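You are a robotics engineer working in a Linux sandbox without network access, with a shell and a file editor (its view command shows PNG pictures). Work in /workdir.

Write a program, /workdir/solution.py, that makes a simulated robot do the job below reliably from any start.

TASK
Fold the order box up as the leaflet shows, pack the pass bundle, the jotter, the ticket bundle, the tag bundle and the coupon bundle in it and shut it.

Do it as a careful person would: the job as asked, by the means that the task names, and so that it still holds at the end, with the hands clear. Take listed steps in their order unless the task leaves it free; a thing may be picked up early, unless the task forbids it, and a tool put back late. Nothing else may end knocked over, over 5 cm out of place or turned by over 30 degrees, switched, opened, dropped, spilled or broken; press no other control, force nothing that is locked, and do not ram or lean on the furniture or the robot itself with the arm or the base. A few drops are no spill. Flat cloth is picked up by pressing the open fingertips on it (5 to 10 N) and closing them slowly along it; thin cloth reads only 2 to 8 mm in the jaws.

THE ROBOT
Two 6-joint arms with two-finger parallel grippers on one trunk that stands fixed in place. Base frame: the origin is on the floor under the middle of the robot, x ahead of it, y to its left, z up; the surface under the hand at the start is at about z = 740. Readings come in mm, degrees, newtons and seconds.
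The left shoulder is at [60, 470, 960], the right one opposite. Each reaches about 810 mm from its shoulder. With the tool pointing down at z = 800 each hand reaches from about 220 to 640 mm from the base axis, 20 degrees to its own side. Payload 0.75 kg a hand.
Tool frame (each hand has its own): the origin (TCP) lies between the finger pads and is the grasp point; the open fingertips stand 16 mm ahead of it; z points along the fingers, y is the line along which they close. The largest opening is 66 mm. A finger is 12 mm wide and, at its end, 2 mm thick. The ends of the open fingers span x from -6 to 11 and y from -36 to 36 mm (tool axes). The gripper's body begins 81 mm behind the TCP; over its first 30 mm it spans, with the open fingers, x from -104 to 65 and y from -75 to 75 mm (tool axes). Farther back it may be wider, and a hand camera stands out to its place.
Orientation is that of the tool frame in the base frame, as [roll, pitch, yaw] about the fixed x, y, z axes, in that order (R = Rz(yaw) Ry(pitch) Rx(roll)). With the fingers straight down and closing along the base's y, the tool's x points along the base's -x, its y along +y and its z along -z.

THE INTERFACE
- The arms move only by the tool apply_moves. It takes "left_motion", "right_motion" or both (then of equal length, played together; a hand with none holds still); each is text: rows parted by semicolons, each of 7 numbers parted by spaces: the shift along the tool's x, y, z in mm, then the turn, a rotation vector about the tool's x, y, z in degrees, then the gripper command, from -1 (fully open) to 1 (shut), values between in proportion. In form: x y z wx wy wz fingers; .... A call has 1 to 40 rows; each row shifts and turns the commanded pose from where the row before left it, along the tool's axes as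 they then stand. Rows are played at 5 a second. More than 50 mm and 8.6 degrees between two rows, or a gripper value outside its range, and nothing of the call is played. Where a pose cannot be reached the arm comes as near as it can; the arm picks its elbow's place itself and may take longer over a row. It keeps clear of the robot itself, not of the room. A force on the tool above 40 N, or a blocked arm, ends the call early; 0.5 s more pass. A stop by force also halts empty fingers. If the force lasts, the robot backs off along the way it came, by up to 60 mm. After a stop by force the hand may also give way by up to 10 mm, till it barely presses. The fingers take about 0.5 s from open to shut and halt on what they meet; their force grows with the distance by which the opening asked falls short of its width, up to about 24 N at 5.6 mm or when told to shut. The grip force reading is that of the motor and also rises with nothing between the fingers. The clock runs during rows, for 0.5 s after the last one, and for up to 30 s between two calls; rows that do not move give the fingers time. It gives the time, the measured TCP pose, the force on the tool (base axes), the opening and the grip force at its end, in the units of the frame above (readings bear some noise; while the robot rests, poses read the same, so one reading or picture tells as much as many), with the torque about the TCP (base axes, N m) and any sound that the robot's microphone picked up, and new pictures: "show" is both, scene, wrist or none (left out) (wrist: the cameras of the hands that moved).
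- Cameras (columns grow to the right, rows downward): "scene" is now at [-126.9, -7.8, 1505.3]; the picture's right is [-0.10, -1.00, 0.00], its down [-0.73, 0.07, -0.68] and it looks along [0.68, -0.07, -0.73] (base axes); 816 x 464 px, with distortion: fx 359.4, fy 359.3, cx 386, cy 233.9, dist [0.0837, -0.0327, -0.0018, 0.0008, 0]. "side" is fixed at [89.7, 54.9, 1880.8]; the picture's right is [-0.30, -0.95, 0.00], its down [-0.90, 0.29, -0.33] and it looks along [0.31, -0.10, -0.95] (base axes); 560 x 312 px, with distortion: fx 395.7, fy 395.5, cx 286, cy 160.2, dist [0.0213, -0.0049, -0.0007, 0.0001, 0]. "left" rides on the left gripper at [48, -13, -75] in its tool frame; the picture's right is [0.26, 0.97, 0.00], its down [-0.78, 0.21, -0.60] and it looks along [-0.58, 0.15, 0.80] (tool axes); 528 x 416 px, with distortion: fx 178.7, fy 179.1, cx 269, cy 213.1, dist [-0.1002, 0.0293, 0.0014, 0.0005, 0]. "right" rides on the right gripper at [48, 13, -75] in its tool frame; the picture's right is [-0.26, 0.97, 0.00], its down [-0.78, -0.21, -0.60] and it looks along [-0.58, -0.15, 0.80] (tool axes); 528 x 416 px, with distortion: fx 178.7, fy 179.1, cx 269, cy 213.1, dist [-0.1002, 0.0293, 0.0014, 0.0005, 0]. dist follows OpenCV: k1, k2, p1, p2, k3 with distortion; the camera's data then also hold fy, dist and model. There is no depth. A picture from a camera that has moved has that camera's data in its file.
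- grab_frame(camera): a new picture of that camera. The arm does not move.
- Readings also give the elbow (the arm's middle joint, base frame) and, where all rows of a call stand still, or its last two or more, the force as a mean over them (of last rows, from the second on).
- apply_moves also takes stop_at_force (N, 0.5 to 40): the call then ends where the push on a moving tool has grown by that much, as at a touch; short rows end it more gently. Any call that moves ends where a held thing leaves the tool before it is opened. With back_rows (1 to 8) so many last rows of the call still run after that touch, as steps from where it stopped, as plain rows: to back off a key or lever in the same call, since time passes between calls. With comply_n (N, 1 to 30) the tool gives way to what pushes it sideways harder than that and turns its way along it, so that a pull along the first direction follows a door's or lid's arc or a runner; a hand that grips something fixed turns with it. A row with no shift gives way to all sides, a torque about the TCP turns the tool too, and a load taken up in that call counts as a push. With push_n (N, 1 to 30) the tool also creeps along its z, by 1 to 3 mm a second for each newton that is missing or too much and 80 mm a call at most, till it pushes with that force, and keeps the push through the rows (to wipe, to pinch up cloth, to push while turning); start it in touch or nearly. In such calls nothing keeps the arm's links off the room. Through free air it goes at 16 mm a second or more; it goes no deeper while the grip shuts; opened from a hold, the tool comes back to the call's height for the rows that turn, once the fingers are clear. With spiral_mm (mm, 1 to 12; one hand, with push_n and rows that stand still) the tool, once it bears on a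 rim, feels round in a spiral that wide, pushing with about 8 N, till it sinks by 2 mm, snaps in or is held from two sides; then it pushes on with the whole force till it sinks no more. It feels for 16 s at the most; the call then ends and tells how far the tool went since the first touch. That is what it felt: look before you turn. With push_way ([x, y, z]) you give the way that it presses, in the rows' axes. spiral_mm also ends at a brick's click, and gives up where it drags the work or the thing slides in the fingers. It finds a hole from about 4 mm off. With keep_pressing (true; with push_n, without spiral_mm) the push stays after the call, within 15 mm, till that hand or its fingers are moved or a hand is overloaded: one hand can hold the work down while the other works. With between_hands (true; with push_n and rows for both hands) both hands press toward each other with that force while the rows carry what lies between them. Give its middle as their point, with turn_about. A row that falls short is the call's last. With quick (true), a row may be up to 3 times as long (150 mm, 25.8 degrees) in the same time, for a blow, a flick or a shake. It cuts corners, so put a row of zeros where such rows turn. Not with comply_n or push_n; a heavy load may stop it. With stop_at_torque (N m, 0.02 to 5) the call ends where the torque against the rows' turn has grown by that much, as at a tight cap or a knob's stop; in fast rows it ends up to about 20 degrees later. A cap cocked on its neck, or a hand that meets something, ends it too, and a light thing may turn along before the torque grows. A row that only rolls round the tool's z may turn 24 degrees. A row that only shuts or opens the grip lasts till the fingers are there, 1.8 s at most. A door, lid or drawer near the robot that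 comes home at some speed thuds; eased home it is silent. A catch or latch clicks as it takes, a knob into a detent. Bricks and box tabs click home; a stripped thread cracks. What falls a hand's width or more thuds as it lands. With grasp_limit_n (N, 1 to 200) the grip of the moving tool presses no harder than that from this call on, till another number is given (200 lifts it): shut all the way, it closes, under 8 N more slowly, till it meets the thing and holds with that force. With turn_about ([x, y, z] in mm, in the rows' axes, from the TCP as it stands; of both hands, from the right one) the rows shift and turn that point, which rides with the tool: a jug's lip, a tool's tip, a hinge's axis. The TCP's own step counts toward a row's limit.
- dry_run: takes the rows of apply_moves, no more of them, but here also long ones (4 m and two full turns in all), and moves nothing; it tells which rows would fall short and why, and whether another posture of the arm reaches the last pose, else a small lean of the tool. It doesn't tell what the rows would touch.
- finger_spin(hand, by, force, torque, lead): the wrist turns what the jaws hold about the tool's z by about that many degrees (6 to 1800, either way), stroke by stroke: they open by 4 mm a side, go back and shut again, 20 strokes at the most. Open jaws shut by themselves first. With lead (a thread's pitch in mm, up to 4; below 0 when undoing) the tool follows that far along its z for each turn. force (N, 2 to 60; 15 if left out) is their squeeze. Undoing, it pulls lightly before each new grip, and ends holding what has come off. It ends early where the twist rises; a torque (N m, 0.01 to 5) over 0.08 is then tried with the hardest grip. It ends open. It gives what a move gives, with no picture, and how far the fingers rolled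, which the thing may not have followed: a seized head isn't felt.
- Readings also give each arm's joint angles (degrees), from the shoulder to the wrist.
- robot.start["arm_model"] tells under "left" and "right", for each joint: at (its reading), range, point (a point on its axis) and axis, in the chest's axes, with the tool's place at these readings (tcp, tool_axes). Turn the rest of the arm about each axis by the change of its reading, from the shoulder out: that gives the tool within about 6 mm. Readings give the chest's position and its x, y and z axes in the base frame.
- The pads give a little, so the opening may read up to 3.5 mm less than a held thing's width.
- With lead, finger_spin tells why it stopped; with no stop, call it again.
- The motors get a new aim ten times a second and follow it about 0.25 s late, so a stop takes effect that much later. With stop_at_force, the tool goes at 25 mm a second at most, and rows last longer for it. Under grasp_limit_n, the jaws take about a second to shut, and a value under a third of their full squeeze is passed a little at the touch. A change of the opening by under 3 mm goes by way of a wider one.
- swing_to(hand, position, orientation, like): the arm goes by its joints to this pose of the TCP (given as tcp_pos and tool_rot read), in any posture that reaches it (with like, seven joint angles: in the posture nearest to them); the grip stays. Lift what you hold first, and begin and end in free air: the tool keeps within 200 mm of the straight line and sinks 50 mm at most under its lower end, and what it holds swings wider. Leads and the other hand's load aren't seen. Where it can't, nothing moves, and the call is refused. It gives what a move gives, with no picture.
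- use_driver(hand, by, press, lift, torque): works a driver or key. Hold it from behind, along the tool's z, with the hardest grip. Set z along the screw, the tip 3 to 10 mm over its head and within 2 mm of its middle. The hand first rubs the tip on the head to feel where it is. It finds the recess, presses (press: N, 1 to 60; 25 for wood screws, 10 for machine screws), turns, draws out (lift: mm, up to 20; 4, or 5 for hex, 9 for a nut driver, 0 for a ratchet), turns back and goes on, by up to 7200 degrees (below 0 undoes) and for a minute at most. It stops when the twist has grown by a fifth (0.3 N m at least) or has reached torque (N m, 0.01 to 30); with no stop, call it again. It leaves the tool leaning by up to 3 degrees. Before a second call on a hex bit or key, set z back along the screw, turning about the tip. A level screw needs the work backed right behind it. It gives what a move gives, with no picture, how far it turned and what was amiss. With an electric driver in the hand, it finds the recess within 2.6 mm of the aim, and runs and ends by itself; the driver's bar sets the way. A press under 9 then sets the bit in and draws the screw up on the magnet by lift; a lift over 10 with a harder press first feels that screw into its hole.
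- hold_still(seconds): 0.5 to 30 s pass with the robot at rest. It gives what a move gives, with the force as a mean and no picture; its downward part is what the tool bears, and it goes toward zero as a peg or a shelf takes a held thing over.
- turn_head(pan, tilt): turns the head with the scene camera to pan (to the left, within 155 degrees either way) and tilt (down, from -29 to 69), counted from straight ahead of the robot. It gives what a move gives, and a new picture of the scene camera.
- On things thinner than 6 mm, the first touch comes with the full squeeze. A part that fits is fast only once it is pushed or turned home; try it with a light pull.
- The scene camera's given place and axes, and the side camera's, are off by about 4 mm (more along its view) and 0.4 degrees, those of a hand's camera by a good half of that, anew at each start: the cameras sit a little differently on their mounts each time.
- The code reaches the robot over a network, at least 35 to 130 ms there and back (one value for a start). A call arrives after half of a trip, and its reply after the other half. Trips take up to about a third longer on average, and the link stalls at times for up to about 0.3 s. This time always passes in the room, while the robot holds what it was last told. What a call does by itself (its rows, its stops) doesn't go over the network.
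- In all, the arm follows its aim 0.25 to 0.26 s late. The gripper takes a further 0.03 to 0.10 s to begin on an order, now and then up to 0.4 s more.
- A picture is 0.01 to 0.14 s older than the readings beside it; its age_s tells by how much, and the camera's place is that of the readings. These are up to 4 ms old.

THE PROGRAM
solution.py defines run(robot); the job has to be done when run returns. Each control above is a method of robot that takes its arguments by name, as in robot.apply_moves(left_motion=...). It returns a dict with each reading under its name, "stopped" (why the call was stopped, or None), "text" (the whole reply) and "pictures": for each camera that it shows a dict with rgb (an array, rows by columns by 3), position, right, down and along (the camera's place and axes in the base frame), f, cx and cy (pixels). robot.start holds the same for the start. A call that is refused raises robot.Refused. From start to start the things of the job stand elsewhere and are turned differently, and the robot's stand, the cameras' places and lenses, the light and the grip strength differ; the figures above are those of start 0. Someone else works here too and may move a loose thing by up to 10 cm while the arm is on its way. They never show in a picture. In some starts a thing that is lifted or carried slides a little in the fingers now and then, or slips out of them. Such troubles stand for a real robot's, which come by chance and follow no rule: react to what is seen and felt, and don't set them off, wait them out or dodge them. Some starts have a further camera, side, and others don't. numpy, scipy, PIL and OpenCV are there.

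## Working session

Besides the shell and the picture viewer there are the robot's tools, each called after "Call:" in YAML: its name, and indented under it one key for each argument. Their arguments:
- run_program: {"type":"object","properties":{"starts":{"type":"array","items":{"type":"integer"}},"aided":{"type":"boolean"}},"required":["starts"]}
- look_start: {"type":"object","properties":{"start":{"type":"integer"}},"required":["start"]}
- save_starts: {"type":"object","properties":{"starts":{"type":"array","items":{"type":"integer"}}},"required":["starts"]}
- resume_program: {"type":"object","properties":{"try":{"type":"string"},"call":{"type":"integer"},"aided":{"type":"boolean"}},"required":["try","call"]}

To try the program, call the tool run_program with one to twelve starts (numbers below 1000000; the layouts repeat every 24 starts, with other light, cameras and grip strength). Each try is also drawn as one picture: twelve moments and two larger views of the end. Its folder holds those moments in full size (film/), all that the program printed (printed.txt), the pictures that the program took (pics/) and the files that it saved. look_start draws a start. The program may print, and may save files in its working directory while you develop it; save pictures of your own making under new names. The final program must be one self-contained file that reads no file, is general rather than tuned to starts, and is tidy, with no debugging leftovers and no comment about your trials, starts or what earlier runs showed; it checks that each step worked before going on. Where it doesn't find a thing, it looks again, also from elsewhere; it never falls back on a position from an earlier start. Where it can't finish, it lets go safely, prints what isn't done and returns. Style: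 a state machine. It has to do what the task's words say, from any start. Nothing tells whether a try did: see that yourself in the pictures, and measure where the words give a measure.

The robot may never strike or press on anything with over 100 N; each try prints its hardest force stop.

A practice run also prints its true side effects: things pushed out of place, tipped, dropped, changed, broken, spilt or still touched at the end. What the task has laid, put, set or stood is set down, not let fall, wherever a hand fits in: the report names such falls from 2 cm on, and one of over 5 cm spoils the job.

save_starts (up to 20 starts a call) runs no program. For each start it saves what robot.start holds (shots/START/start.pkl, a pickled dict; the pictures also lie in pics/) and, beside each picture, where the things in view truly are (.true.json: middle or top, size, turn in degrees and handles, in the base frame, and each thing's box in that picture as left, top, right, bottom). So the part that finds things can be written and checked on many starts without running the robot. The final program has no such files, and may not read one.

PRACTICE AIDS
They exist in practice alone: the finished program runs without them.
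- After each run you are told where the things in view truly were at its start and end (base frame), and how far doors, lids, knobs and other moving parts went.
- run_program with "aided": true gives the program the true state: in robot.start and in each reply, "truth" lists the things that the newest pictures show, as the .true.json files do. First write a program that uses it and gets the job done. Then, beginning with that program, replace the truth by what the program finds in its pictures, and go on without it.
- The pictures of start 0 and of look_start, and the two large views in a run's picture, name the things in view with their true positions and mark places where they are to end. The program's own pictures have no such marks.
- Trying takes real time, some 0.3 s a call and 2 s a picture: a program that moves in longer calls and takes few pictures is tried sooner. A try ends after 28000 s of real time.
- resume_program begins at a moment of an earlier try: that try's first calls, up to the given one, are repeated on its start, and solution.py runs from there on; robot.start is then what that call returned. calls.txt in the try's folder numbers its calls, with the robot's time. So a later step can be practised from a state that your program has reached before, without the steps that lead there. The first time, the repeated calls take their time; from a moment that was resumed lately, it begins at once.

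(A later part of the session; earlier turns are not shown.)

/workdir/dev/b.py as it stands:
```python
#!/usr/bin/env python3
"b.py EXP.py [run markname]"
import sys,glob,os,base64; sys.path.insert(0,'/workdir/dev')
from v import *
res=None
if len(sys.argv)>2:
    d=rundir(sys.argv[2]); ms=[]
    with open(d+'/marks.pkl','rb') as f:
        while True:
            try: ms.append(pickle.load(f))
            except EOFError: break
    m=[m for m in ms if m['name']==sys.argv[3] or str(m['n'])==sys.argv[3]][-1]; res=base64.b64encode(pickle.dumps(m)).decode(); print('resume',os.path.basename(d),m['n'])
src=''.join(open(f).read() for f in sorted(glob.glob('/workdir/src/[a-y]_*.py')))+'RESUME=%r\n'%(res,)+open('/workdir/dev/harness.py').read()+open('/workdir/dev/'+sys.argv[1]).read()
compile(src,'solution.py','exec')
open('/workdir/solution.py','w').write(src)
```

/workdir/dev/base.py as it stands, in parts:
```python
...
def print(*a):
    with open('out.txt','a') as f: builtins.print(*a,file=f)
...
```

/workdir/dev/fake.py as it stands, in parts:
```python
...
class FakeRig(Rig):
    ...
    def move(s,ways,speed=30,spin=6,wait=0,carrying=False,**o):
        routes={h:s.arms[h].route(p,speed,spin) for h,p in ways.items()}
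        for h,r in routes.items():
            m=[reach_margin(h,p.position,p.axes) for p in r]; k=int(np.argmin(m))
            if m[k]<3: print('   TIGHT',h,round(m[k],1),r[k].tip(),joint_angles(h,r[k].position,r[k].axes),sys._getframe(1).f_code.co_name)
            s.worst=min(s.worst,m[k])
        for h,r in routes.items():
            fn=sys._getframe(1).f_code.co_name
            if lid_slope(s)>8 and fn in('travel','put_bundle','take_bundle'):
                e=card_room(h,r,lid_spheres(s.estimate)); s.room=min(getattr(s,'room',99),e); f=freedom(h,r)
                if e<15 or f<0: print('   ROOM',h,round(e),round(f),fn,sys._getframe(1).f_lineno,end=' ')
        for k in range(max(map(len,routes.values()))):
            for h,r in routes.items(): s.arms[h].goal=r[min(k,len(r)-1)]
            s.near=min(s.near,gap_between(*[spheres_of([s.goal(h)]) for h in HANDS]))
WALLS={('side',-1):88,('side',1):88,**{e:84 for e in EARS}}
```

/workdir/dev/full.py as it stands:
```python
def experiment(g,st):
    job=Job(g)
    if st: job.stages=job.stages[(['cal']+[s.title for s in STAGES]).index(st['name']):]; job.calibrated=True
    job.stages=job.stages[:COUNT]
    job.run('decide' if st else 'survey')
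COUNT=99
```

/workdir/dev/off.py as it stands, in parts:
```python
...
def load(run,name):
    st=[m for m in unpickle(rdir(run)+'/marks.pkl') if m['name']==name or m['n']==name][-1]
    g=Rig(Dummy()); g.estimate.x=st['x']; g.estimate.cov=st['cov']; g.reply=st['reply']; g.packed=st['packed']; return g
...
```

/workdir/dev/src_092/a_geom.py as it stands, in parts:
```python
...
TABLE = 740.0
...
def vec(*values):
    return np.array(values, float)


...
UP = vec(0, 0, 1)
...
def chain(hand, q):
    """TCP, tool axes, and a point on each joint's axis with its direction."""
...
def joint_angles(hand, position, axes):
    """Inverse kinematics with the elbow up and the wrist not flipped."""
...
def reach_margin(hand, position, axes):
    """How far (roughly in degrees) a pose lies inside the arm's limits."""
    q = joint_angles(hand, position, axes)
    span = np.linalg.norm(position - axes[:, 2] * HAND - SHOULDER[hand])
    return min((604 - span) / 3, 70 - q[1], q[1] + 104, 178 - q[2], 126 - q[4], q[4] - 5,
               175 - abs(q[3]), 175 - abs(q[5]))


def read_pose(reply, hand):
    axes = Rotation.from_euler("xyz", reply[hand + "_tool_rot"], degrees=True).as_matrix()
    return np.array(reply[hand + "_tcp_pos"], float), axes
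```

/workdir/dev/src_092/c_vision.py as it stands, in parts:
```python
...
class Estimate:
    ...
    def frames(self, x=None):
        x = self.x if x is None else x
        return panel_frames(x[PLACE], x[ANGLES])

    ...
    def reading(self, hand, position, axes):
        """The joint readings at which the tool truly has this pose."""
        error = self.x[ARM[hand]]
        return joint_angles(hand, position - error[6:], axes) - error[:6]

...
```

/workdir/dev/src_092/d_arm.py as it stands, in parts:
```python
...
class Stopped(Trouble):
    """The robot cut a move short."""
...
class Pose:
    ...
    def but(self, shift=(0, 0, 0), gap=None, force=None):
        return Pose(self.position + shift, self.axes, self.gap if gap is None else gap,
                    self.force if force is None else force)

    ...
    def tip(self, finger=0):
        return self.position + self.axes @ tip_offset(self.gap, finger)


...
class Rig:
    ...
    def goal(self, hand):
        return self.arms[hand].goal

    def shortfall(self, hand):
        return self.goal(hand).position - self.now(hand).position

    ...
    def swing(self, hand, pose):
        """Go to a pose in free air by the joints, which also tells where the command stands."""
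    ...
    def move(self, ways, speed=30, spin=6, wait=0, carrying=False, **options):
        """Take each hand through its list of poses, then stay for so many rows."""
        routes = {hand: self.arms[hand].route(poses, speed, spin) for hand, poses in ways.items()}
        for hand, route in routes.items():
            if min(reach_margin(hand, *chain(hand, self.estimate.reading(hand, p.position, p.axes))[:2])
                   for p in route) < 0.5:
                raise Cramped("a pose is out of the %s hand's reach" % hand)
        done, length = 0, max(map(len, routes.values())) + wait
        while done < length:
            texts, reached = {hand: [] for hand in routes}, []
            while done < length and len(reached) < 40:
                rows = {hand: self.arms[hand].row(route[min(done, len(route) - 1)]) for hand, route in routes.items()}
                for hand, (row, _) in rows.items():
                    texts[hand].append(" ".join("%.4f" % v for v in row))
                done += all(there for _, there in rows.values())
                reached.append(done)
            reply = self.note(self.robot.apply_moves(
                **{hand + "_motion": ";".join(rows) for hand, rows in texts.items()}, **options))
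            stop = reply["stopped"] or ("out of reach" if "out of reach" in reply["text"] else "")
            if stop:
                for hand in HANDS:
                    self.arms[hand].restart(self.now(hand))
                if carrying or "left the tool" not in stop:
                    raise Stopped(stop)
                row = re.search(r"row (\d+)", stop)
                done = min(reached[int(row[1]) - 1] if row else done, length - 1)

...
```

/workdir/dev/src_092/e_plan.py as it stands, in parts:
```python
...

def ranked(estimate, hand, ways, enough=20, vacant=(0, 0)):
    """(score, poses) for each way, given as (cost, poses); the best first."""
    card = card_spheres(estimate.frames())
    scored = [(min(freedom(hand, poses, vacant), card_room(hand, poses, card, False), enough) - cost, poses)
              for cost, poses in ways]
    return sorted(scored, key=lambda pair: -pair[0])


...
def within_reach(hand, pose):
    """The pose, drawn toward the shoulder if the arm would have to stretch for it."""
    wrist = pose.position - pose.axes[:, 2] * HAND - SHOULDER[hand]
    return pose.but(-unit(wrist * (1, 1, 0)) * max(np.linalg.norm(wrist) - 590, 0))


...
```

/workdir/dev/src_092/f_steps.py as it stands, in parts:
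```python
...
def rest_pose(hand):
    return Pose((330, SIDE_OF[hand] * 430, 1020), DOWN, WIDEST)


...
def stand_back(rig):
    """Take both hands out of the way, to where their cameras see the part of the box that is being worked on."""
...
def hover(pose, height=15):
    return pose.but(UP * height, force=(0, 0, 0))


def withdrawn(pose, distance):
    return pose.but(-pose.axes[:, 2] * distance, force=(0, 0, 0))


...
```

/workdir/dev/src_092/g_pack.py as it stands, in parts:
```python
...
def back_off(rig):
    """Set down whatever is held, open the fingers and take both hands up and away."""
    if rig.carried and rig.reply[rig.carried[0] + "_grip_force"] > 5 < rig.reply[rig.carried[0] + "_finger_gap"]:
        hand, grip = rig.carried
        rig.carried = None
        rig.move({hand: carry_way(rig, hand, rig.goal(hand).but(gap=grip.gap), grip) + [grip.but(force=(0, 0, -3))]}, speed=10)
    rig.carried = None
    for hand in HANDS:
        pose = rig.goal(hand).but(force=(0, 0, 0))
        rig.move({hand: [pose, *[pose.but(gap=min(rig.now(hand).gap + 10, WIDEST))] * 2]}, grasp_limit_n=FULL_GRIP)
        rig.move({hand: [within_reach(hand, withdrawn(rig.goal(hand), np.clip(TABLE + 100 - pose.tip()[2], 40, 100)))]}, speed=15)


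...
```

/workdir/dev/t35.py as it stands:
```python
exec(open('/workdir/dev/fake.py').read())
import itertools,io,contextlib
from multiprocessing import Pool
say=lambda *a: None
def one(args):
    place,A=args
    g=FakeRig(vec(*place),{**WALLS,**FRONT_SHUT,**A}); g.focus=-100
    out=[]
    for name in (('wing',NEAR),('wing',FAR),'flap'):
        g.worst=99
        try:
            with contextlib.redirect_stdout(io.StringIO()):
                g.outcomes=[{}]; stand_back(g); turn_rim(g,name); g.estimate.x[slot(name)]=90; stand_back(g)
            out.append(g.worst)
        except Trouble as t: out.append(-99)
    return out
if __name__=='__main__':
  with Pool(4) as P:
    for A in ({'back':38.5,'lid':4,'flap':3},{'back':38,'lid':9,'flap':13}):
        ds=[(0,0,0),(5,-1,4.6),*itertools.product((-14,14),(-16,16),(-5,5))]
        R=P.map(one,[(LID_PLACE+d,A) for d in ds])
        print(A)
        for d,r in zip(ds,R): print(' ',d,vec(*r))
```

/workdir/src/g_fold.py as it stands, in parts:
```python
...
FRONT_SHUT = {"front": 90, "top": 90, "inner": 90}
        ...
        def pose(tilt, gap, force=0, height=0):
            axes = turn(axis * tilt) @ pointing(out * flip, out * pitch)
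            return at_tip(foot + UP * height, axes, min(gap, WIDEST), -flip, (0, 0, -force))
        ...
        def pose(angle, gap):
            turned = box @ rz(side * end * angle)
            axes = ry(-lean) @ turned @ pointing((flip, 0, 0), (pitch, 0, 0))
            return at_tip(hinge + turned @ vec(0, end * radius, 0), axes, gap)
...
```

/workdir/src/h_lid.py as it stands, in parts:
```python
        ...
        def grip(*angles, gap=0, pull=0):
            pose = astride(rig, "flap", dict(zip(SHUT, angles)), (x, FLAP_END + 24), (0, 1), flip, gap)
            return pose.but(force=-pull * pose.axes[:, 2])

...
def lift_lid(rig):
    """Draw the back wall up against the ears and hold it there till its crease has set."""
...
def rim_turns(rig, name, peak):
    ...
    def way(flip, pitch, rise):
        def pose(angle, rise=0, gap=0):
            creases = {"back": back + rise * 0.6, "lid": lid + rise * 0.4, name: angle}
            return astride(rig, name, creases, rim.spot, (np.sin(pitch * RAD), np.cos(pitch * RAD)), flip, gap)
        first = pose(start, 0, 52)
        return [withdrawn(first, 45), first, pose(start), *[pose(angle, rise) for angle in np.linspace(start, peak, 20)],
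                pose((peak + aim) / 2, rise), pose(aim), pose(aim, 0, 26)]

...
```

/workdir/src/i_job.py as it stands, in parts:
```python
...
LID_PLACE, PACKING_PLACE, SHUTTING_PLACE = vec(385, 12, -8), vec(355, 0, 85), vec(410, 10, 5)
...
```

```bash
cd /workdir && sed -n 1,233p src/g_pack*; sed -n 279,360p src/g_pack*
```

```text
# ------------------------------------------------------ handling the bundles

BERTHS = {      # x, y and yaw in the box's frame, the height of what the bundle rests on, and the play along x
    "pass bundle": (39, 18, 90, CARD, 11),
    "jotter": (39, 18, 90, CARD + BUNDLE_HEIGHT, 11),
    "ticket bundle": (-42, 18, 90, CARD, 11),
    "tag bundle": (-42, 18, 90, CARD + BUNDLE_HEIGHT, 11),
    "coupon bundle": (-3, -61, 0, CARD, 35),
}
TABLE_TILES = [vec(x, y) for x in (340, 600) for y in (-520, -260, 0, 260, 520)]
SURE = 0.4
CLEARANCE = 25.0
GRIP_HEIGHT = 2.5


class Bundle:
    """Where a bundle lies: x, y and yaw, and the height of what it rests on."""

    def __init__(self, name, place, floor=0.0):
        self.name, self.place, self.floor = name, place, floor
        self.length, self.width = BUNDLES[name][:2]

    def distance(self, points):
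        """The least level distance of the points from the bundle."""
        local = abs((points[:, :2] - self.place[:2]) @ rz(self.place[2])[:2, :2]) - (self.length / 2, self.width / 2)
        return (np.linalg.norm(np.maximum(local, 0), axis=1) + np.minimum(local.max(1), 0)).min()

    def points(self):
        grid = np.stack(np.meshgrid(*[np.linspace(-0.5, 0.5, 7)] * 2), -1).reshape(-1, 2) * (self.length, self.width)
        return self.place[:2] + grid @ rz(self.place[2])[:2, :2].T

    def grip(self, lean, flip, reverse, shift, tilt=0):
        """The open gripper astride the bundle."""
        along = rz(self.place[2] + reverse)
        height = TABLE + self.floor + GRIP_HEIGHT + 5 * np.sin(lean * RAD) + 0.2 * abs(tilt)
        point = vec(*self.place[:2], height) + along @ vec(shift + 5 * np.tan(lean * RAD), 0, 0)
        return at_tip(point, along @ rx(tilt) @ ry(-lean) @ DOWN @ rz(flip), min(self.width + 15, WIDEST))


def berth(rig, name):
    x, y, yaw, floor, _ = BERTHS[name]
    return Bundle(name, vec(*box_point(rig, x, y, 0)[:2], rig.estimate.x[2] + yaw), floor)


def in_tray(rig, point):
    """How far the point lies inside the tray's walls (below zero: outside)."""
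    local = abs((point[:2] - rig.estimate.x[:2]) @ box_axes(rig)[:2, :2]) - (SIDE_X, WALL_Y)
    return -np.linalg.norm(np.maximum(local, 0)) - min(local.max(), 0)


def floor_under(rig, name, place):
    """The height of what a bundle at this place rests on."""
    for other in rig.bundles.values():
        if other.name != name and other.floor < BUNDLE_HEIGHT and other.distance(place[None]) < -3:
            return other.floor + BUNDLE_HEIGHT
    above = vec(*place[:2], TABLE + 300)
    return CARD if np.isfinite(card_depth(rig.estimate.frames(), above, -UP[None])[0]) else 0.0


def see_bundle(rig, view, name, centres, reach=132, floor=0.0, yaws=range(-180, 180, 12)):
    """The bundle as this view shows it near one of the centres, on the table or on the card; else None."""
    near_card = [centre for centre in centres if in_tray(rig, centre) > -300 - reach]
    found = [spot_bundle(rig.estimate, view, name, around, reach, yaws, floor=floor, ground=ground)
             for around, ground in ((centres, ON_TABLE), (near_card, ON_CARD)) if around]
    place, score = max(found, key=lambda pair: pair[1])
    rival = max(match_bundle(rig.estimate, view, other, place, 12, 3.0, place[2] + vec(0, 180), floor, ground)[1]
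                for other in BUNDLES if other != name for ground in (ON_TABLE, ON_CARD))
    say("  see", name, view.camera, place, "%.2f rival %.2f" % (score, rival), [round(float(f[1]), 2) for f in found], errs(rig, name, place))
    return Bundle(name, place, floor_under(rig, name, place)) if score > max(SURE, rival) else None


def find_bundles(rig, names):
    """Unless the places of these bundles are known, look for the loose ones: from the head, then with the hands' cameras."""
    def missing():
        return [name for name in names if name not in rig.bundles]

    def search(view, wanted, centres):
        for name in wanted:
            bundle = see_bundle(rig, view, name, centres)
            if bundle:
                rig.bundles[name] = bundle

    if missing():
        rest(rig)
        search(rig.view("scene"), [name for name in BUNDLES if name not in rig.packed], TABLE_TILES)
    for hand, x, y in (("left", 430, 380), ("right", 430, -400), ("left", *rig.estimate.x[:2]),
                       ("right", 560, -330), ("left", 560, 300), ("right", 330, -220), ("left", 330, 250)):
        if missing():
            target = vec(x, y, TABLE)
            travel(rig, {hand: looking(hand, target, 300, 12, heading(hand, target)), OTHER[hand]: rest_pose(OTHER[hand])})
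            search(rig.view(hand), missing(), [target[:2] + corner for corner in product((-125, 125), repeat=2)])
    if missing():
        raise Trouble("the %s is nowhere to be seen" % missing()[0])


def crowding(rig, bundle, grip):
    """By how much the fingers, astride the bundle, would come too near to the other bundles."""
    tips = np.array([grip.tip(finger) - grip.axes[:, 2] * back for finger in (-1, 1) for back in (0, 14)])
    return max([11 - other.distance(tips) for other in rig.bundles.values()
                if other.name != bundle.name and other.floor > bundle.floor - 8] + [0])


def transfers(rig, bundle, target):
    """The best hand for taking the bundle to the target, with its score and its two grips."""
    ways = []
    for lean, flip, reverse, shift, tilt in product((0, 10, 20), (0, 180), (0, 180), (0, -15, 15), (0, -5, 5)):
        grip = bundle.grip(lean, flip, reverse, shift, tilt)
        cost = lean / 4 + abs(shift) / 4 + abs(tilt) + crowding(rig, bundle, grip)
        for leave in (target.grip(lean, flip, turned, shift) for turned in (0, 180)):
            ways.append((cost + crowding(rig, target, leave), [grip, leave, hover(leave, 66 - target.floor)]))
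    best = {}
    for hand in HANDS:
        swivel = lambda poses: np.ptp([joint_angles(hand, p.position, p.axes)[5] for p in poses])
        options = [(cost + swivel(poses) / 100, poses) for cost, poses in ways
                   if min(reach_margin(hand, p.position, p.axes) for p in poses) > 2]
        best[hand] = ranked(rig.estimate, hand, options, 12)[0] if options else (-99, None)
    hand = max(HANDS, key=lambda hand: best[hand][0])
    return (hand, *best[hand])


def look_closely(rig, hand, bundle, pose):
    """Go to the pose and see the bundle from there; its old place no longer counts."""
    del rig.bundles[bundle.name]
    travel(rig, {hand: within_reach(hand, pose).but(gap=WIDEST), OTHER[hand]: rest_pose(OTHER[hand])}, 100)
    return see_bundle(rig, rig.view(hand), bundle.name, [bundle.place], floor=bundle.floor)


def feel_down(rig, hand, pose):
    """Lower the hand till it bears on something; gives how far above the pose it comes to rest."""
    rig.move({hand: [hover(pose, 8), pose.but(-UP, force=(0, 0, -5))]}, speed=3)
    return rig.now(hand).position[2] - pose.position[2]


def draw_aside(rig, bundle, target):
    """Press the fingertips on a bundle that lies where it cannot be gripped and draw it to where it can."""
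    hand = "left" if bundle.place[1] > 0 else "right"
    top = vec(*bundle.place[:2], TABLE + bundle.floor + BUNDLE_HEIGHT)
    things = np.vstack([card_spheres(rig.estimate.frames())[:, :2]]
                       + [other.points() for other in rig.bundles.values() if other.name != bundle.name])

    def worth(shift):
        way = [Bundle(bundle.name, bundle.place + shift * t, bundle.floor) for t in (0.3, 0.6, 1)]
        room = min(step.distance(things) for step in way)
        remoteness = np.linalg.norm(way[-1].place[:2] - (400, 400 * SIDE_OF[hand]))
        return max(transfers(rig, way[-1], target)[1], -25) + 2 * min(room, 10) - remoteness / 8

    def way(lean, swivel):
        direction = heading(hand, top) + swivel
        start = resting_on(top + rz(direction) @ vec(6, 0, 0), leaning(direction, lean), 14, 9)
        drag = start.force + 5 * unit(shift)
        return lean / 5 + abs(swivel) / 15, [start, start.but(force=drag), start.but(shift, force=drag)]

    shift = max((rz(angle) @ vec(length, 0, 0) for angle in range(0, 360, 30) for length in (40, 75)), key=worth)
    ways = [way(lean, swivel) for lean in (0, 15, 30, 40) for swivel in (0, 20, -20, 35, -35, 50, -50)]
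    score, poses = ranked(rig.estimate, hand, ways, vacant=bundle.place)[0]
    if score < -18:
        raise Cramped("the %s hand cannot get at the %s" % (hand, bundle.name))
    say("  draw", bundle.name, shift, "lean %.0f score %.0f" % (np.arccos(-poses[0].axes[2, 2]) / RAD, score))
    seen = look_closely(rig, hand, bundle, looking(hand, top, 220, 20, heading(hand, top)))
    if not seen:
        return
    if np.linalg.norm((seen.place - bundle.place)[:2]) > 15:
        rig.bundles[bundle.name] = seen
        return
    poses = [pose.but((seen.place - bundle.place) * (1, 1, 0)) for pose in poses]
    travel(rig, {hand: hover(poses[0], 20)}, 60)
    height = feel_down(rig, hand, poses[0])
    say("  felt %.1f" % height)
    probe(rig, ("scene", hand), "on the bundle")
    rig.move({hand: [pose.but(UP * height) for pose in poses]}, speed=10)
    rig.move({hand: [hover(poses[-1], 0), hover(poses[-1], 30)]}, speed=10)


def take_bundle(rig, hand, bundle, grip):
    """Feel for the floor beside the bundle and close the fingers on it just above."""
    travel(rig, {hand: hover(grip, 25)}, 60)
    rig.trim(hand)
    height = feel_down(rig, hand, hover(grip, -GRIP_HEIGHT))
    say("  touch %.1f" % height, rig.reply[hand + "_wrist_force"])
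    if height > 9.5:
        raise Trouble("a finger came down on something beside the %s" % bundle.name)
    grip = hover(grip, height if bundle.floor < BUNDLE_HEIGHT else 4)
    rig.move({hand: [grip, grip, grip.but(gap=bundle.width - 9)]}, wait=2)
    if abs(rig.reply[hand + "_finger_gap"] - bundle.width + 1) > 3.5:
        raise Trouble("the fingers did not close on the %s" % bundle.name)
    rig.carried = hand, rig.goal(hand)


def carry_way(rig, hand, start, end):
    """Poses from one grip to the other: low over the table, and into the tray from its side, just over the wall."""
    def lifted(pose):
        clear = -in_tray(rig, pose.tip()) if rig.estimate.angle("front") > 45 else np.inf
        height = TABLE + GRIP_HEIGHT + np.interp(clear, (60, 78), (66, 30))
        return within_reach(hand, pose.but(UP * (height - pose.tip()[2]), gap=start.gap, force=(0, 0, 1)))
    inner, outer = sorted((in_tray(rig, pose.tip()) for pose in (start, end)), reverse=True)
    gate = [box_point(rig, 210 * SIDE_OF[hand], 0, 0)[:2]] if inner > 0 and outer < -130 else []
    return [lifted(pose) for pose in (start, *transit(hand, start, end, gate, 18))]


def put_bundle(rig, hand, bundle, grip, target, leave):
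    """Carry the bundle over, allow for how it then sits in the fingers, and set it down."""
    way = carry_way(rig, hand, rig.goal(hand), leave)
    low = max(next((k for k, pose in enumerate(way) if pose.tip()[2] > TABLE + 45), len(way)), 1)
    rig.move({hand: way[:low]}, speed=25, carrying=True)
    now = rig.now(hand)
    turned = now.axes @ grip.axes.T
    middle = now.position + turned @ (vec(*bundle.place[:2], TABLE + bundle.floor) - grip.position)
    lengthwise = unit(now.axes[:, 0] * (1, 1, 0))
    yaw = bundle.place[2] + np.arctan2(turned[1, 0], turned[0, 0]) / RAD
    held = see_bundle(rig, rig.view(hand), bundle.name, [middle], 24, middle[2] - TABLE, [yaw])
    slid = (held.place - middle)[:2] @ lengthwise[:2] if held else 0
    say("  slid %.1f" % slid)
    shifted = leave.but(-slid * unit(leave.axes[:, 0] * (1, 1, 0)))
    if abs(slid) > 7 and crowding(rig, target, shifted) < crowding(rig, target, leave) + 1:
        leave = shifted
    leave = leave.but(gap=way[0].gap)
    rig.move({hand: carry_way(rig, hand, way[low - 1], leave)}, speed=22, carrying=True)
    if in_tray(rig, target.place) > 0:
        confirm_box(rig)
    rig.move({hand: [hover(leave, 22)]}, speed=22, carrying=True)
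    rig.trim(hand, (0.6, 0.6, 0))
    rig.move({hand: [hover(leave, 14), hover(leave, 7)]}, speed=8, carrying=True)
    rig.move({hand: [leave.but(force=(0, 0, -3))]}, speed=3)
    say("  down", rig.now(hand).position - leave.position)
    free = leave.but(gap=bundle.width + 6)
    rig.carried = None
    rig.move({hand: [free]}, wait=2)
    rig.move({hand: [hover(free, 20), hover(free, 55 - target.floor),
                     within_reach(hand, hover(free, 95 - target.floor).but(gap=WIDEST))]}, speed=15, wait=1)


    """A place on the table, clear of the box's way and of the other bundles, where the bundle is easily taken again."""
    bundle = rig.bundles[name]
    others = np.vstack([other.points() for other in rig.bundles.values() if other.name != name])
    options = []
    for hand, ys in (("left", range(260, 521, 20)), ("right", range(-490, -199, 20))):
        for x, y, swivel in product(range(270, 591, 20), ys, (0, -45, 45, 90)):
            span = np.linalg.norm((x, y) - SHOULDER[hand][:2])
            cost = np.linalg.norm((x, y) - bundle.place[:2]) / 15 + max(span - 460, 260 - span, 0) / 5 + abs(swivel) / 15
            if (y > 0) == (bundle.place[1] > 0):
                options.append((cost, Bundle(name, vec(x, y, heading(hand, vec(x, y, 0)) + swivel))))
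    best = np.inf, None
    for cost, place in sorted(options, key=lambda pair: pair[0]):
        if cost < best[0]:
            cost += 2 * (max(CLEARANCE + 15 - place.distance(swept), 0) + max(30 - place.distance(others), 0))
            best = min(best, (cost, place), key=lambda pair: pair[0])
    say("  park", name, best[1].place, round(best[0]))
    return best[1]
```

```bash
cd /workdir && python3 - <<'E'
import pickle,glob
f=open('/workdir/runs/105_start106/log.pkl','rb')
L=[]
try:
    while 1: L.append(pickle.load(f))
except EOFError: pass
for e in L[338:346]: print(e['n'],e['right_joint angles'],e['right_tcp_pos'])
s=pickle.load(open(sorted(glob.glob('/workdir/shots/*/start.pkl'))[0],'rb'))
print(s['arm_model']['right'])
E
```

```text
339 [30.1, -26.0, 0.0, 129.5, 17.1, 53.9, -32.2] [289.2, -282.4, 1008.5]
340 [30.1, -26.0, 0.0, 129.5, 17.1, 53.9, -32.2] [289.2, -282.4, 1008.5]
341 [43.3, -37.1, 0.0, 160.3, 63.8, 11.4, -174.8] [233.3, -257.8, 949.0]
342 [43.4, -37.1, 0.0, 160.4, 64.2, 11.3, -174.8] [233.3, -257.9, 948.6]
343 [43.4, -37.1, 0.0, 160.4, 64.2, 11.3, -174.8] [233.2, -258.0, 948.6]
344 [43.4, -37.1, 0.0, 160.5, 64.2, 11.3, -174.8] [233.1, -258.1, 948.3]
345 [43.4, -37.1, 0.0, 160.5, 64.2, 11.3, -174.8] [233.0, -258.2, 948.1]
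346 [43.4, -37.0, 0.0, 160.5, 64.2, 11.2, -174.8] [233.0, -258.1, 947.8]
{'at': [25.69, 10.95, 0.0, 80.23, -0.08, 89.72, 25.5], 'range': [[-175.0, 175.0], [-104.0, 70.0], [0.0, 0.0], [2.0, 178.0], [-175.0, 175.0], [-105.0, 126.0], [-175.0, 175.0]], 'point': [[60.0, -470.0, -48.1], [60.0, -470.0, 0.0], [60.0, -470.0, 0.0], [164.1, -419.9, 283.2], [344.2, -333.3, 279.1], [434.3, -289.9, 277.0], [432.9, -290.8, 172.3]], 'axis': [[0.0, 0.0, 1.0], [-0.4335, 0.9011, 0.0], [0.0, 0.0, 0.0], [-0.4335, 0.9011, 0.0], [0.9009, 0.4334, -0.0207], [-0.4336, 0.9011, -0.0015], [-0.0137, -0.0082, -0.9999]], 'slides': [False, False, False, False, False, False, False], 'tcp': [431.7, -291.5, 77.3], 'tool_axes': [[-0.9999, -0.0024, 0.0129], [-0.0026, 1.0, -0.0082], [-0.0129, -0.0082, -0.9999]]}
```

```bash
cd /workdir && python3 - <<'E'
import glob
def sub(f,a,b):
    f=glob.glob('src/'+f+'*')[0]; s=open(f).read(); assert s.count(a)==1,(f,a,s.count(a)); open(f,'w').write(s.replace(a,b))
sub('a_geom','''def read_pose(reply, hand):''','''def way_margin(hand, frames):
    """The least reach margin along a way of (position, axes); there is none if a joint would have to pass its end."""
    steps = np.diff([joint_angles(hand, *frame) for frame in frames], axis=0)
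    return -90 if (abs(steps) > 180).any() else min(reach_margin(hand, *frame) for frame in frames)


def read_pose(reply, hand):''')
sub('d_arm','''            if min(reach_margin(hand, *chain(hand, self.estimate.reading(hand, p.position, p.axes))[:2])
                   for p in route) < 0.5:
                raise''','''            frames = [chain(hand, self.estimate.reading(hand, p.position, p.axes))[:2] for p in (self.goal(hand), *route)]
            if way_margin(hand, frames) < min(reach_margin(hand, *frames[0]) - 1, 0.5):
                raise''')
sub('d_arm','''                if carrying or "left the tool" not in stop:
                    raise Stopped(stop)''','''                if carrying or "left the tool" not in stop:
                    raise (Cramped if "out of reach" in stop else Stopped)(stop)''')
sub('e_plan','''def ranked(estimate''','''def open_from_above(hand, pose):
    """Whether the hand can come straight down to the pose."""
    above = [within_reach(hand, pose.but(UP * height)) for height in range(0, 91, 30)]
    return way_margin(hand, [(p.position, p.axes) for p in above]) > 2


def ranked(estimate''')
sub('e_plan','''    best = {}
    for hand, options in ways.items():
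        best[hand] =''','''    best = {}
    for hand, options in ways.items():
        options = [(cost + (0 if open_from_above(hand, poses[0]) else 15), poses) for cost, poses in options]
        best[hand] =''')
sub('h_lid','''        return [withdrawn(first, 45), first, pose(start), *[pose(angle, rise) for angle in np.linspace(start, peak, 20)],
                pose((peak + aim) / 2, rise), pose(aim), pose(aim, 0, 26)]''','''        return [withdrawn(first, 45), first, *[pose(start, rise * k / 4) for k in range(4)],
                *[pose(angle, rise) for angle in np.linspace(start, peak, 20)],
                pose((peak + aim) / 2, rise), pose(aim), pose(aim, 0, 26)]''')
sub('g_pack','''    rig.move({hand: [hover(pose, 8), pose.but(-UP, force=(0, 0, -5))]}, speed=3)
    return''','''    rig.move({hand: [hover(pose, 8)]}, speed=3)
    if rig.shortfall(hand)[2] > -4.5:
        rig.move({hand: [pose.but(-UP, force=(0, 0, -5))]}, speed=3)
    return''')
sub('g_pack','''        rig.move({hand: [within_reach(hand, withdrawn(rig.goal(hand), np.clip(TABLE + 100 - pose.tip()[2], 40, 100)))]}, speed=15)
''','''        away = withdrawn(rig.goal(hand), np.clip(TABLE + 100 - pose.tip()[2], 40, 100))
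        try:
            rig.move({hand: [within_reach(hand, away)]}, speed=15)
        except Cramped:
            rig.swing(hand, rest_pose(hand))
''')
s=open('dev/fake.py').read()
s=s.replace("            s.worst=min(s.worst,m[k])\n","            s.worst=min(s.worst,way_margin(h,[(p.position,p.axes) for p in (s.goal(h),*r)]))\n")
open('dev/fake.py','w').write(s)
E
cat > dev/t36.py <<'E'
exec(open('/workdir/dev/t35.py').read().split("if __name__")[0])
if __name__=='__main__':
  with Pool(2) as P:
    for LP in ((385,12,-8),(385,12,-11)):
      for A in ({'back':35,'lid':3,'flap':3},{'back':38.5,'lid':3,'flap':3},{'back':38.5,'lid':9,'flap':3},{'back':40,'lid':12,'flap':3}):
        ds=[(0,0,0),(5,-1,4.6),*itertools.product((-14,14),(-16,16),(-5,5))]
        R=np.array(P.map(one,[(vec(*LP)+d,A) for d in ds]))
        print(LP,A,'centre',R[0],'typ',R[1],'min',R.min(0),'n<3',(R<3).sum(0))
E
time python3 dev/t36.py
```

```text
(385, 12, -8) {'back': 35, 'lid': 3, 'flap': 3} centre [ 7.1 12.3 22.5] typ [ 5.   9.2 23.7] min [ 5.   8.  18.3] n<3 [0 0 0]
(385, 12, -8) {'back': 38.5, 'lid': 3, 'flap': 3} centre [ 4.  13.1 16.9] typ [ 9.5 12.1 18.3] min [ 3.3  6.6 12.2] n<3 [0 0 0]
(385, 12, -8) {'back': 38.5, 'lid': 9, 'flap': 3} centre [16.1 15.8 17.5] typ [14.9  6.6  9.9] min [8.9 6.6 9.8] n<3 [0 0 0]
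(385, 12, -8) {'back': 40, 'lid': 12, 'flap': 3} centre [15.8 10.3 10.7] typ [15.3  7.5 12.3] min [10.1  6.3  7.6] n<3 [0 0 0]
(385, 12, -11) {'back': 35, 'lid': 3, 'flap': 3} centre [ 8.3 16.9 21.8] typ [ 6.2 14.1 22.8] min [ 2.6  8.4 17.6] n<3 [1 0 0]
(385, 12, -11) {'back': 38.5, 'lid': 3, 'flap': 3} centre [12.8 11.8 16. ] typ [ 9.1  9.5 17.3] min [ 3.6  8.5 11.5] n<3 [0 0 0]
(385, 12, -11) {'back': 38.5, 'lid': 9, 'flap': 3} centre [20.7  9.3 16.6] typ [12.2 11.7 17.9] min [10.7  6.1 10.6] n<3 [0 0 0]
(385, 12, -11) {'back': 40, 'lid': 12, 'flap': 3} centre [17.6 14.8  9.7] typ [12.   6.5 11.2] min [11.   5.4  4.6] n<3 [0 0 0]
real	1m6.458s
user	1m50.447s
sys	0m0.102s
```

```bash
cd /workdir && python3 - <<'E'
import glob
def sub(f,a,b):
    f=glob.glob('src/'+f+'*')[0]; s=open(f).read(); assert s.count(a)==1,(f,a,s.count(a)); open(f,'w').write(s.replace(a,b))
sub('h_lid','''        rising = [grip(angle, 14, 18 - 0.45 * angle, pull=6) for angle in np.linspace(max(back + lid - 14, 20), peak, 10)]
        return [*taking, taking[-1].but(gap=0), *rising, grip(65, 10, 0), grip(42, 8, 5), grip(42, 8, 5, gap=36)]''','''        rising = [grip(angle, np.interp(angle, (45, peak), (14, 22)), 18 - 0.48 * angle, pull=6)
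                  for angle in np.linspace(max(back + lid - 14, 20), peak, 10)]
        return [*taking, taking[-1].but(gap=0), *rising, grip(65, 14, 0), grip(42, 11, 5), grip(42, 11, 5, gap=36)]''')
sub('i_job','vec(385, 12, -8)','vec(385, 12, -10)')
E
cat > dev/t37.py <<'E'
exec(open('/workdir/dev/fake.py').read())
import itertools
say=lambda *a: print(*a,end=' ') if a[0]=='  choose' else None
for d in itertools.product((-14,14),(-16,16),(-5,5)):
  for A in ({'flap':15},{'back':5,'lid':8,'flap':15},{'back':24,'lid':14,'flap':5}):
    g=FakeRig(LID_PLACE+d,{**WALLS,**FRONT_SHUT,**A})
    if A=={'flap':15}: print(d,end=' ')
    try: lift_lid(g); stand_back(g)
    except Trouble as t: print('TROUBLE',t,end=' ')
    print('worst %.0f near %.0f |'%(g.worst,g.near),end=' ')
  print()
E
python3 dev/t37.py; ls dev/t*.py; grep -l "shut_lid" dev/t*.py
```

```text
(-14, -16, -5)   choose 85 90 worst 12 near 90 |   choose 85 90 worst 12 near 90 |   choose 86 90 worst 12 near 90 | 
(-14, -16, 5)   choose 87 91 worst 11 near 91 |   choose 87 91 worst 11 near 91 |   choose 87 91 worst 11 near 91 | 
(-14, 16, -5)   choose 70 90 worst 4 near 90 |   choose 70 90 worst 4 near 90 |   choose 75 90 worst 7 near 90 | 
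(-14, 16, 5)   choose 78 93 worst 8 near 93 |   choose 78 93 worst 8 near 93 |   choose 78 93 worst 8 near 93 | 
(14, -16, -5)   choose 80 90 worst 11 near 90 |   choose 81 90 worst 11 near 90 |   choose 82 90 worst 11 near 90 | 
(14, -16, 5)   choose 84 93 worst 11 near 93 |   choose 84 93 worst 11 near 93 |   choose 84 93 worst 11 near 93 | 
(14, 16, -5)   choose 59 89    TIGHT right 2.6 [361.8   5.2 973.5] [56.8 45.9 31.9  1.2 98.6 72.1] lift_lid
worst 3 near 89 |   choose 59 89    TIGHT right 2.6 [361.8   5.2 973.5] [56.8 45.9 31.9  1.2 98.6 72.1] lift_lid
worst 3 near 89 |   choose 59 89    TIGHT right 2.6 [361.8   5.2 973.5] [56.8 45.9 31.9  1.2 98.6 72.1] lift_lid
worst 3 near 89 | 
(14, 16, 5)   choose 64 93    TIGHT right 3.0 [366.4  -0.9 973.5] [55.9 45.4 33.   1.8 98.4 61.2] lift_lid
worst 3 near 93 |   choose 64 93    TIGHT right 3.0 [366.4  -0.9 973.5] [55.9 45.4 33.   1.8 98.4 61.2] lift_lid
worst 3 near 93 |   choose 64 93    TIGHT right 3.0 [366.4  -0.9 973.5] [55.9 45.4 33.   1.8 98.4 61.2] lift_lid
worst 3 near 93 | 
dev/t1.py
dev/t10.py
dev/t11.py
dev/t12.py
dev/t13.py
dev/t14.py
dev/t15.py
dev/t16.py
dev/t17.py
dev/t18.py
dev/t19.py
dev/t2.py
dev/t20.py
dev/t21.py
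dev/t22.py
dev/t23.py
dev/t24.py
dev/t25.py
dev/t26.py
dev/t27.py
dev/t28.py
dev/t29.py
dev/t3.py
dev/t30.py
dev/t31.py
dev/t32.py
dev/t33.py
dev/t34.py
dev/t35.py
dev/t36.py
dev/t37.py
dev/t4.py
dev/t5.py
dev/t6.py
dev/t7.py
dev/t8.py
dev/t9.py
dev/t16.py
```

```bash
cd /workdir && sed -i 's/(14, 22)), 18 - 0.48/(14, 19)), 18 - 0.47/; s/grip(65, 14, 0), grip(42, 11, 5), grip(42, 11, 5, gap=36)/grip(65, 12, 0), grip(42, 10, 5), grip(42, 10, 5, gap=36)/' src/h_lid* && sed -i 's/vec(385, 12, -10)/vec(385, 10, -10)/' src/i_job* && python3 dev/t37.py && sed -i "s/((385,12,-8),(385,12,-11))/((385,10,-10),)/; s/'back':38.5,'lid':9/'back':38.5,'lid':7/" dev/t36.py && python3 dev/t36.py && cat dev/t16.py
```

```text
(-14, -16, -5)   choose 85 100 worst 18 near 100 |   choose 85 100 worst 18 near 100 |   choose 86 100 worst 18 near 100 | 
(-14, -16, 5)   choose 87 100 worst 16 near 100 |   choose 87 100 worst 16 near 100 |   choose 87 100 worst 16 near 100 | 
(-14, 16, -5)   choose 84 100 worst 10 near 100 |   choose 85 100 worst 10 near 100 |   choose 85 100 worst 10 near 100 | 
(-14, 16, 5)   choose 84 103 worst 12 near 103 |   choose 84 103 worst 12 near 103 |   choose 84 103 worst 12 near 103 | 
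(14, -16, -5)   choose 86 100 worst 12 near 100 |   choose 86 100 worst 12 near 100 |   choose 86 100 worst 12 near 100 | 
(14, -16, 5)   choose 87 100 worst 11 near 100 |   choose 87 100 worst 11 near 100 |   choose 87 100 worst 11 near 100 | 
(14, 16, -5)   choose 77 99 worst 8 near 99 |   choose 77 99 worst 8 near 99 |   choose 77 99 worst 8 near 99 | 
(14, 16, 5)   choose 78 102 worst 8 near 102 |   choose 78 102 worst 8 near 102 |   choose 78 102 worst 8 near 102 | 
(385, 10, -10) {'back': 35, 'lid': 3, 'flap': 3} centre [ 7.4 15.7 22.3] typ [ 5.9 12.8 23.4] min [ 2.   9.4 18.1] n<3 [1 0 0]
(385, 10, -10) {'back': 38.5, 'lid': 3, 'flap': 3} centre [11.4 10.6 16.6] typ [ 4.7  8.3 17.9] min [ 4.2  8.3 12. ] n<3 [0 0 0]
(385, 10, -10) {'back': 38.5, 'lid': 7, 'flap': 3} centre [17.2 11.1 10.7] typ [ 8.2 12.3 12.2] min [ 7.4  6.7 10.6] n<3 [0 0 0]
(385, 10, -10) {'back': 40, 'lid': 12, 'flap': 3} centre [17.6 13.6 10.3] typ [ 9.9 10.9 11.8] min [9.  5.2 7.4] n<3 [0 0 0]
exec(open('/workdir/dev/fake.py').read())
import time
quiet=lambda *a:None
UPW={**WALLS,**FRONT_SHUT,('wing',-1):92,('wing',1):92,'flap':55}
for d in ((0,0,0),(14,-16,5),(-14,16,-5),(14,16,-5),(-14,-16,5)):
  for fn,a in ((lift_lid,{}),(push_back_up,dict(back=17,lid=10)),(shut_lid,dict(back=47,lid=18)),(shut_lid,dict(back=47,lid=0)),(shut_lid,dict(back=83,lid=60))):
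    g=FakeRig(PACKING_PLACE+d,{**UPW,**a}); say=quiet; stand_back(g); g.near=999; print(d,fn.__name__,a); say=print if d==(0,0,0) else quiet
    t=time.time(); fn(g); g.estimate=g.estimate.supposing(g.outcomes[0]); stand_back(g); print('  worst %.0f near %.0f cpu %.1f'%(g.worst,g.near,time.time()-t))
```

```bash
cd /workdir && for s in 106 110 112 113 114 115 116 117; do echo -n "$s: "; grep -E "^  (pinch |tipped)|MARK raise the (near|far)|MARK crease" runs/105_start$s/out.txt | sed -E "s/  pinch \(.side., (-?1)\).*/S\1/; s/  pinch (top|flap).*/\1/; s/  tipped ([0-9.]+).*/[\1]/; s/== MARK.*/|/" | tr '\n' ' '; echo; done; python3 dev/b.py full.py
```

```text
106: S-1 [48.2] | S1 [50.4] | top [58.0] | flap [41.4] 
110: S-1 [47.7] S-1 [46.8] | S1 [48.0] | top [56.1] top [54.6] | flap [36.0] 
112: S-1 [48.0] | S1 [41.7] S1 [48.0] | top [55.4] top [55.8] | flap [39.4] 
113: S-1 [48.0] | S1 [50.5] | top top [57.7] | flap [42.5] 
114: S-1 [51.3] | S1 [44.3] S1 [53.3] | top [56.3] | flap [45.2] 
115: S-1 [51.4] | S1 [49.2] | top [58.1] | flap [44.8] 
116: S-1 [51.7] | S1 [54.1] | top [57.6] | flap [45.4] 
117: S-1 [49.7] | S1 [48.2] | top [56.0] top [55.5] | flap [44.5] 
```

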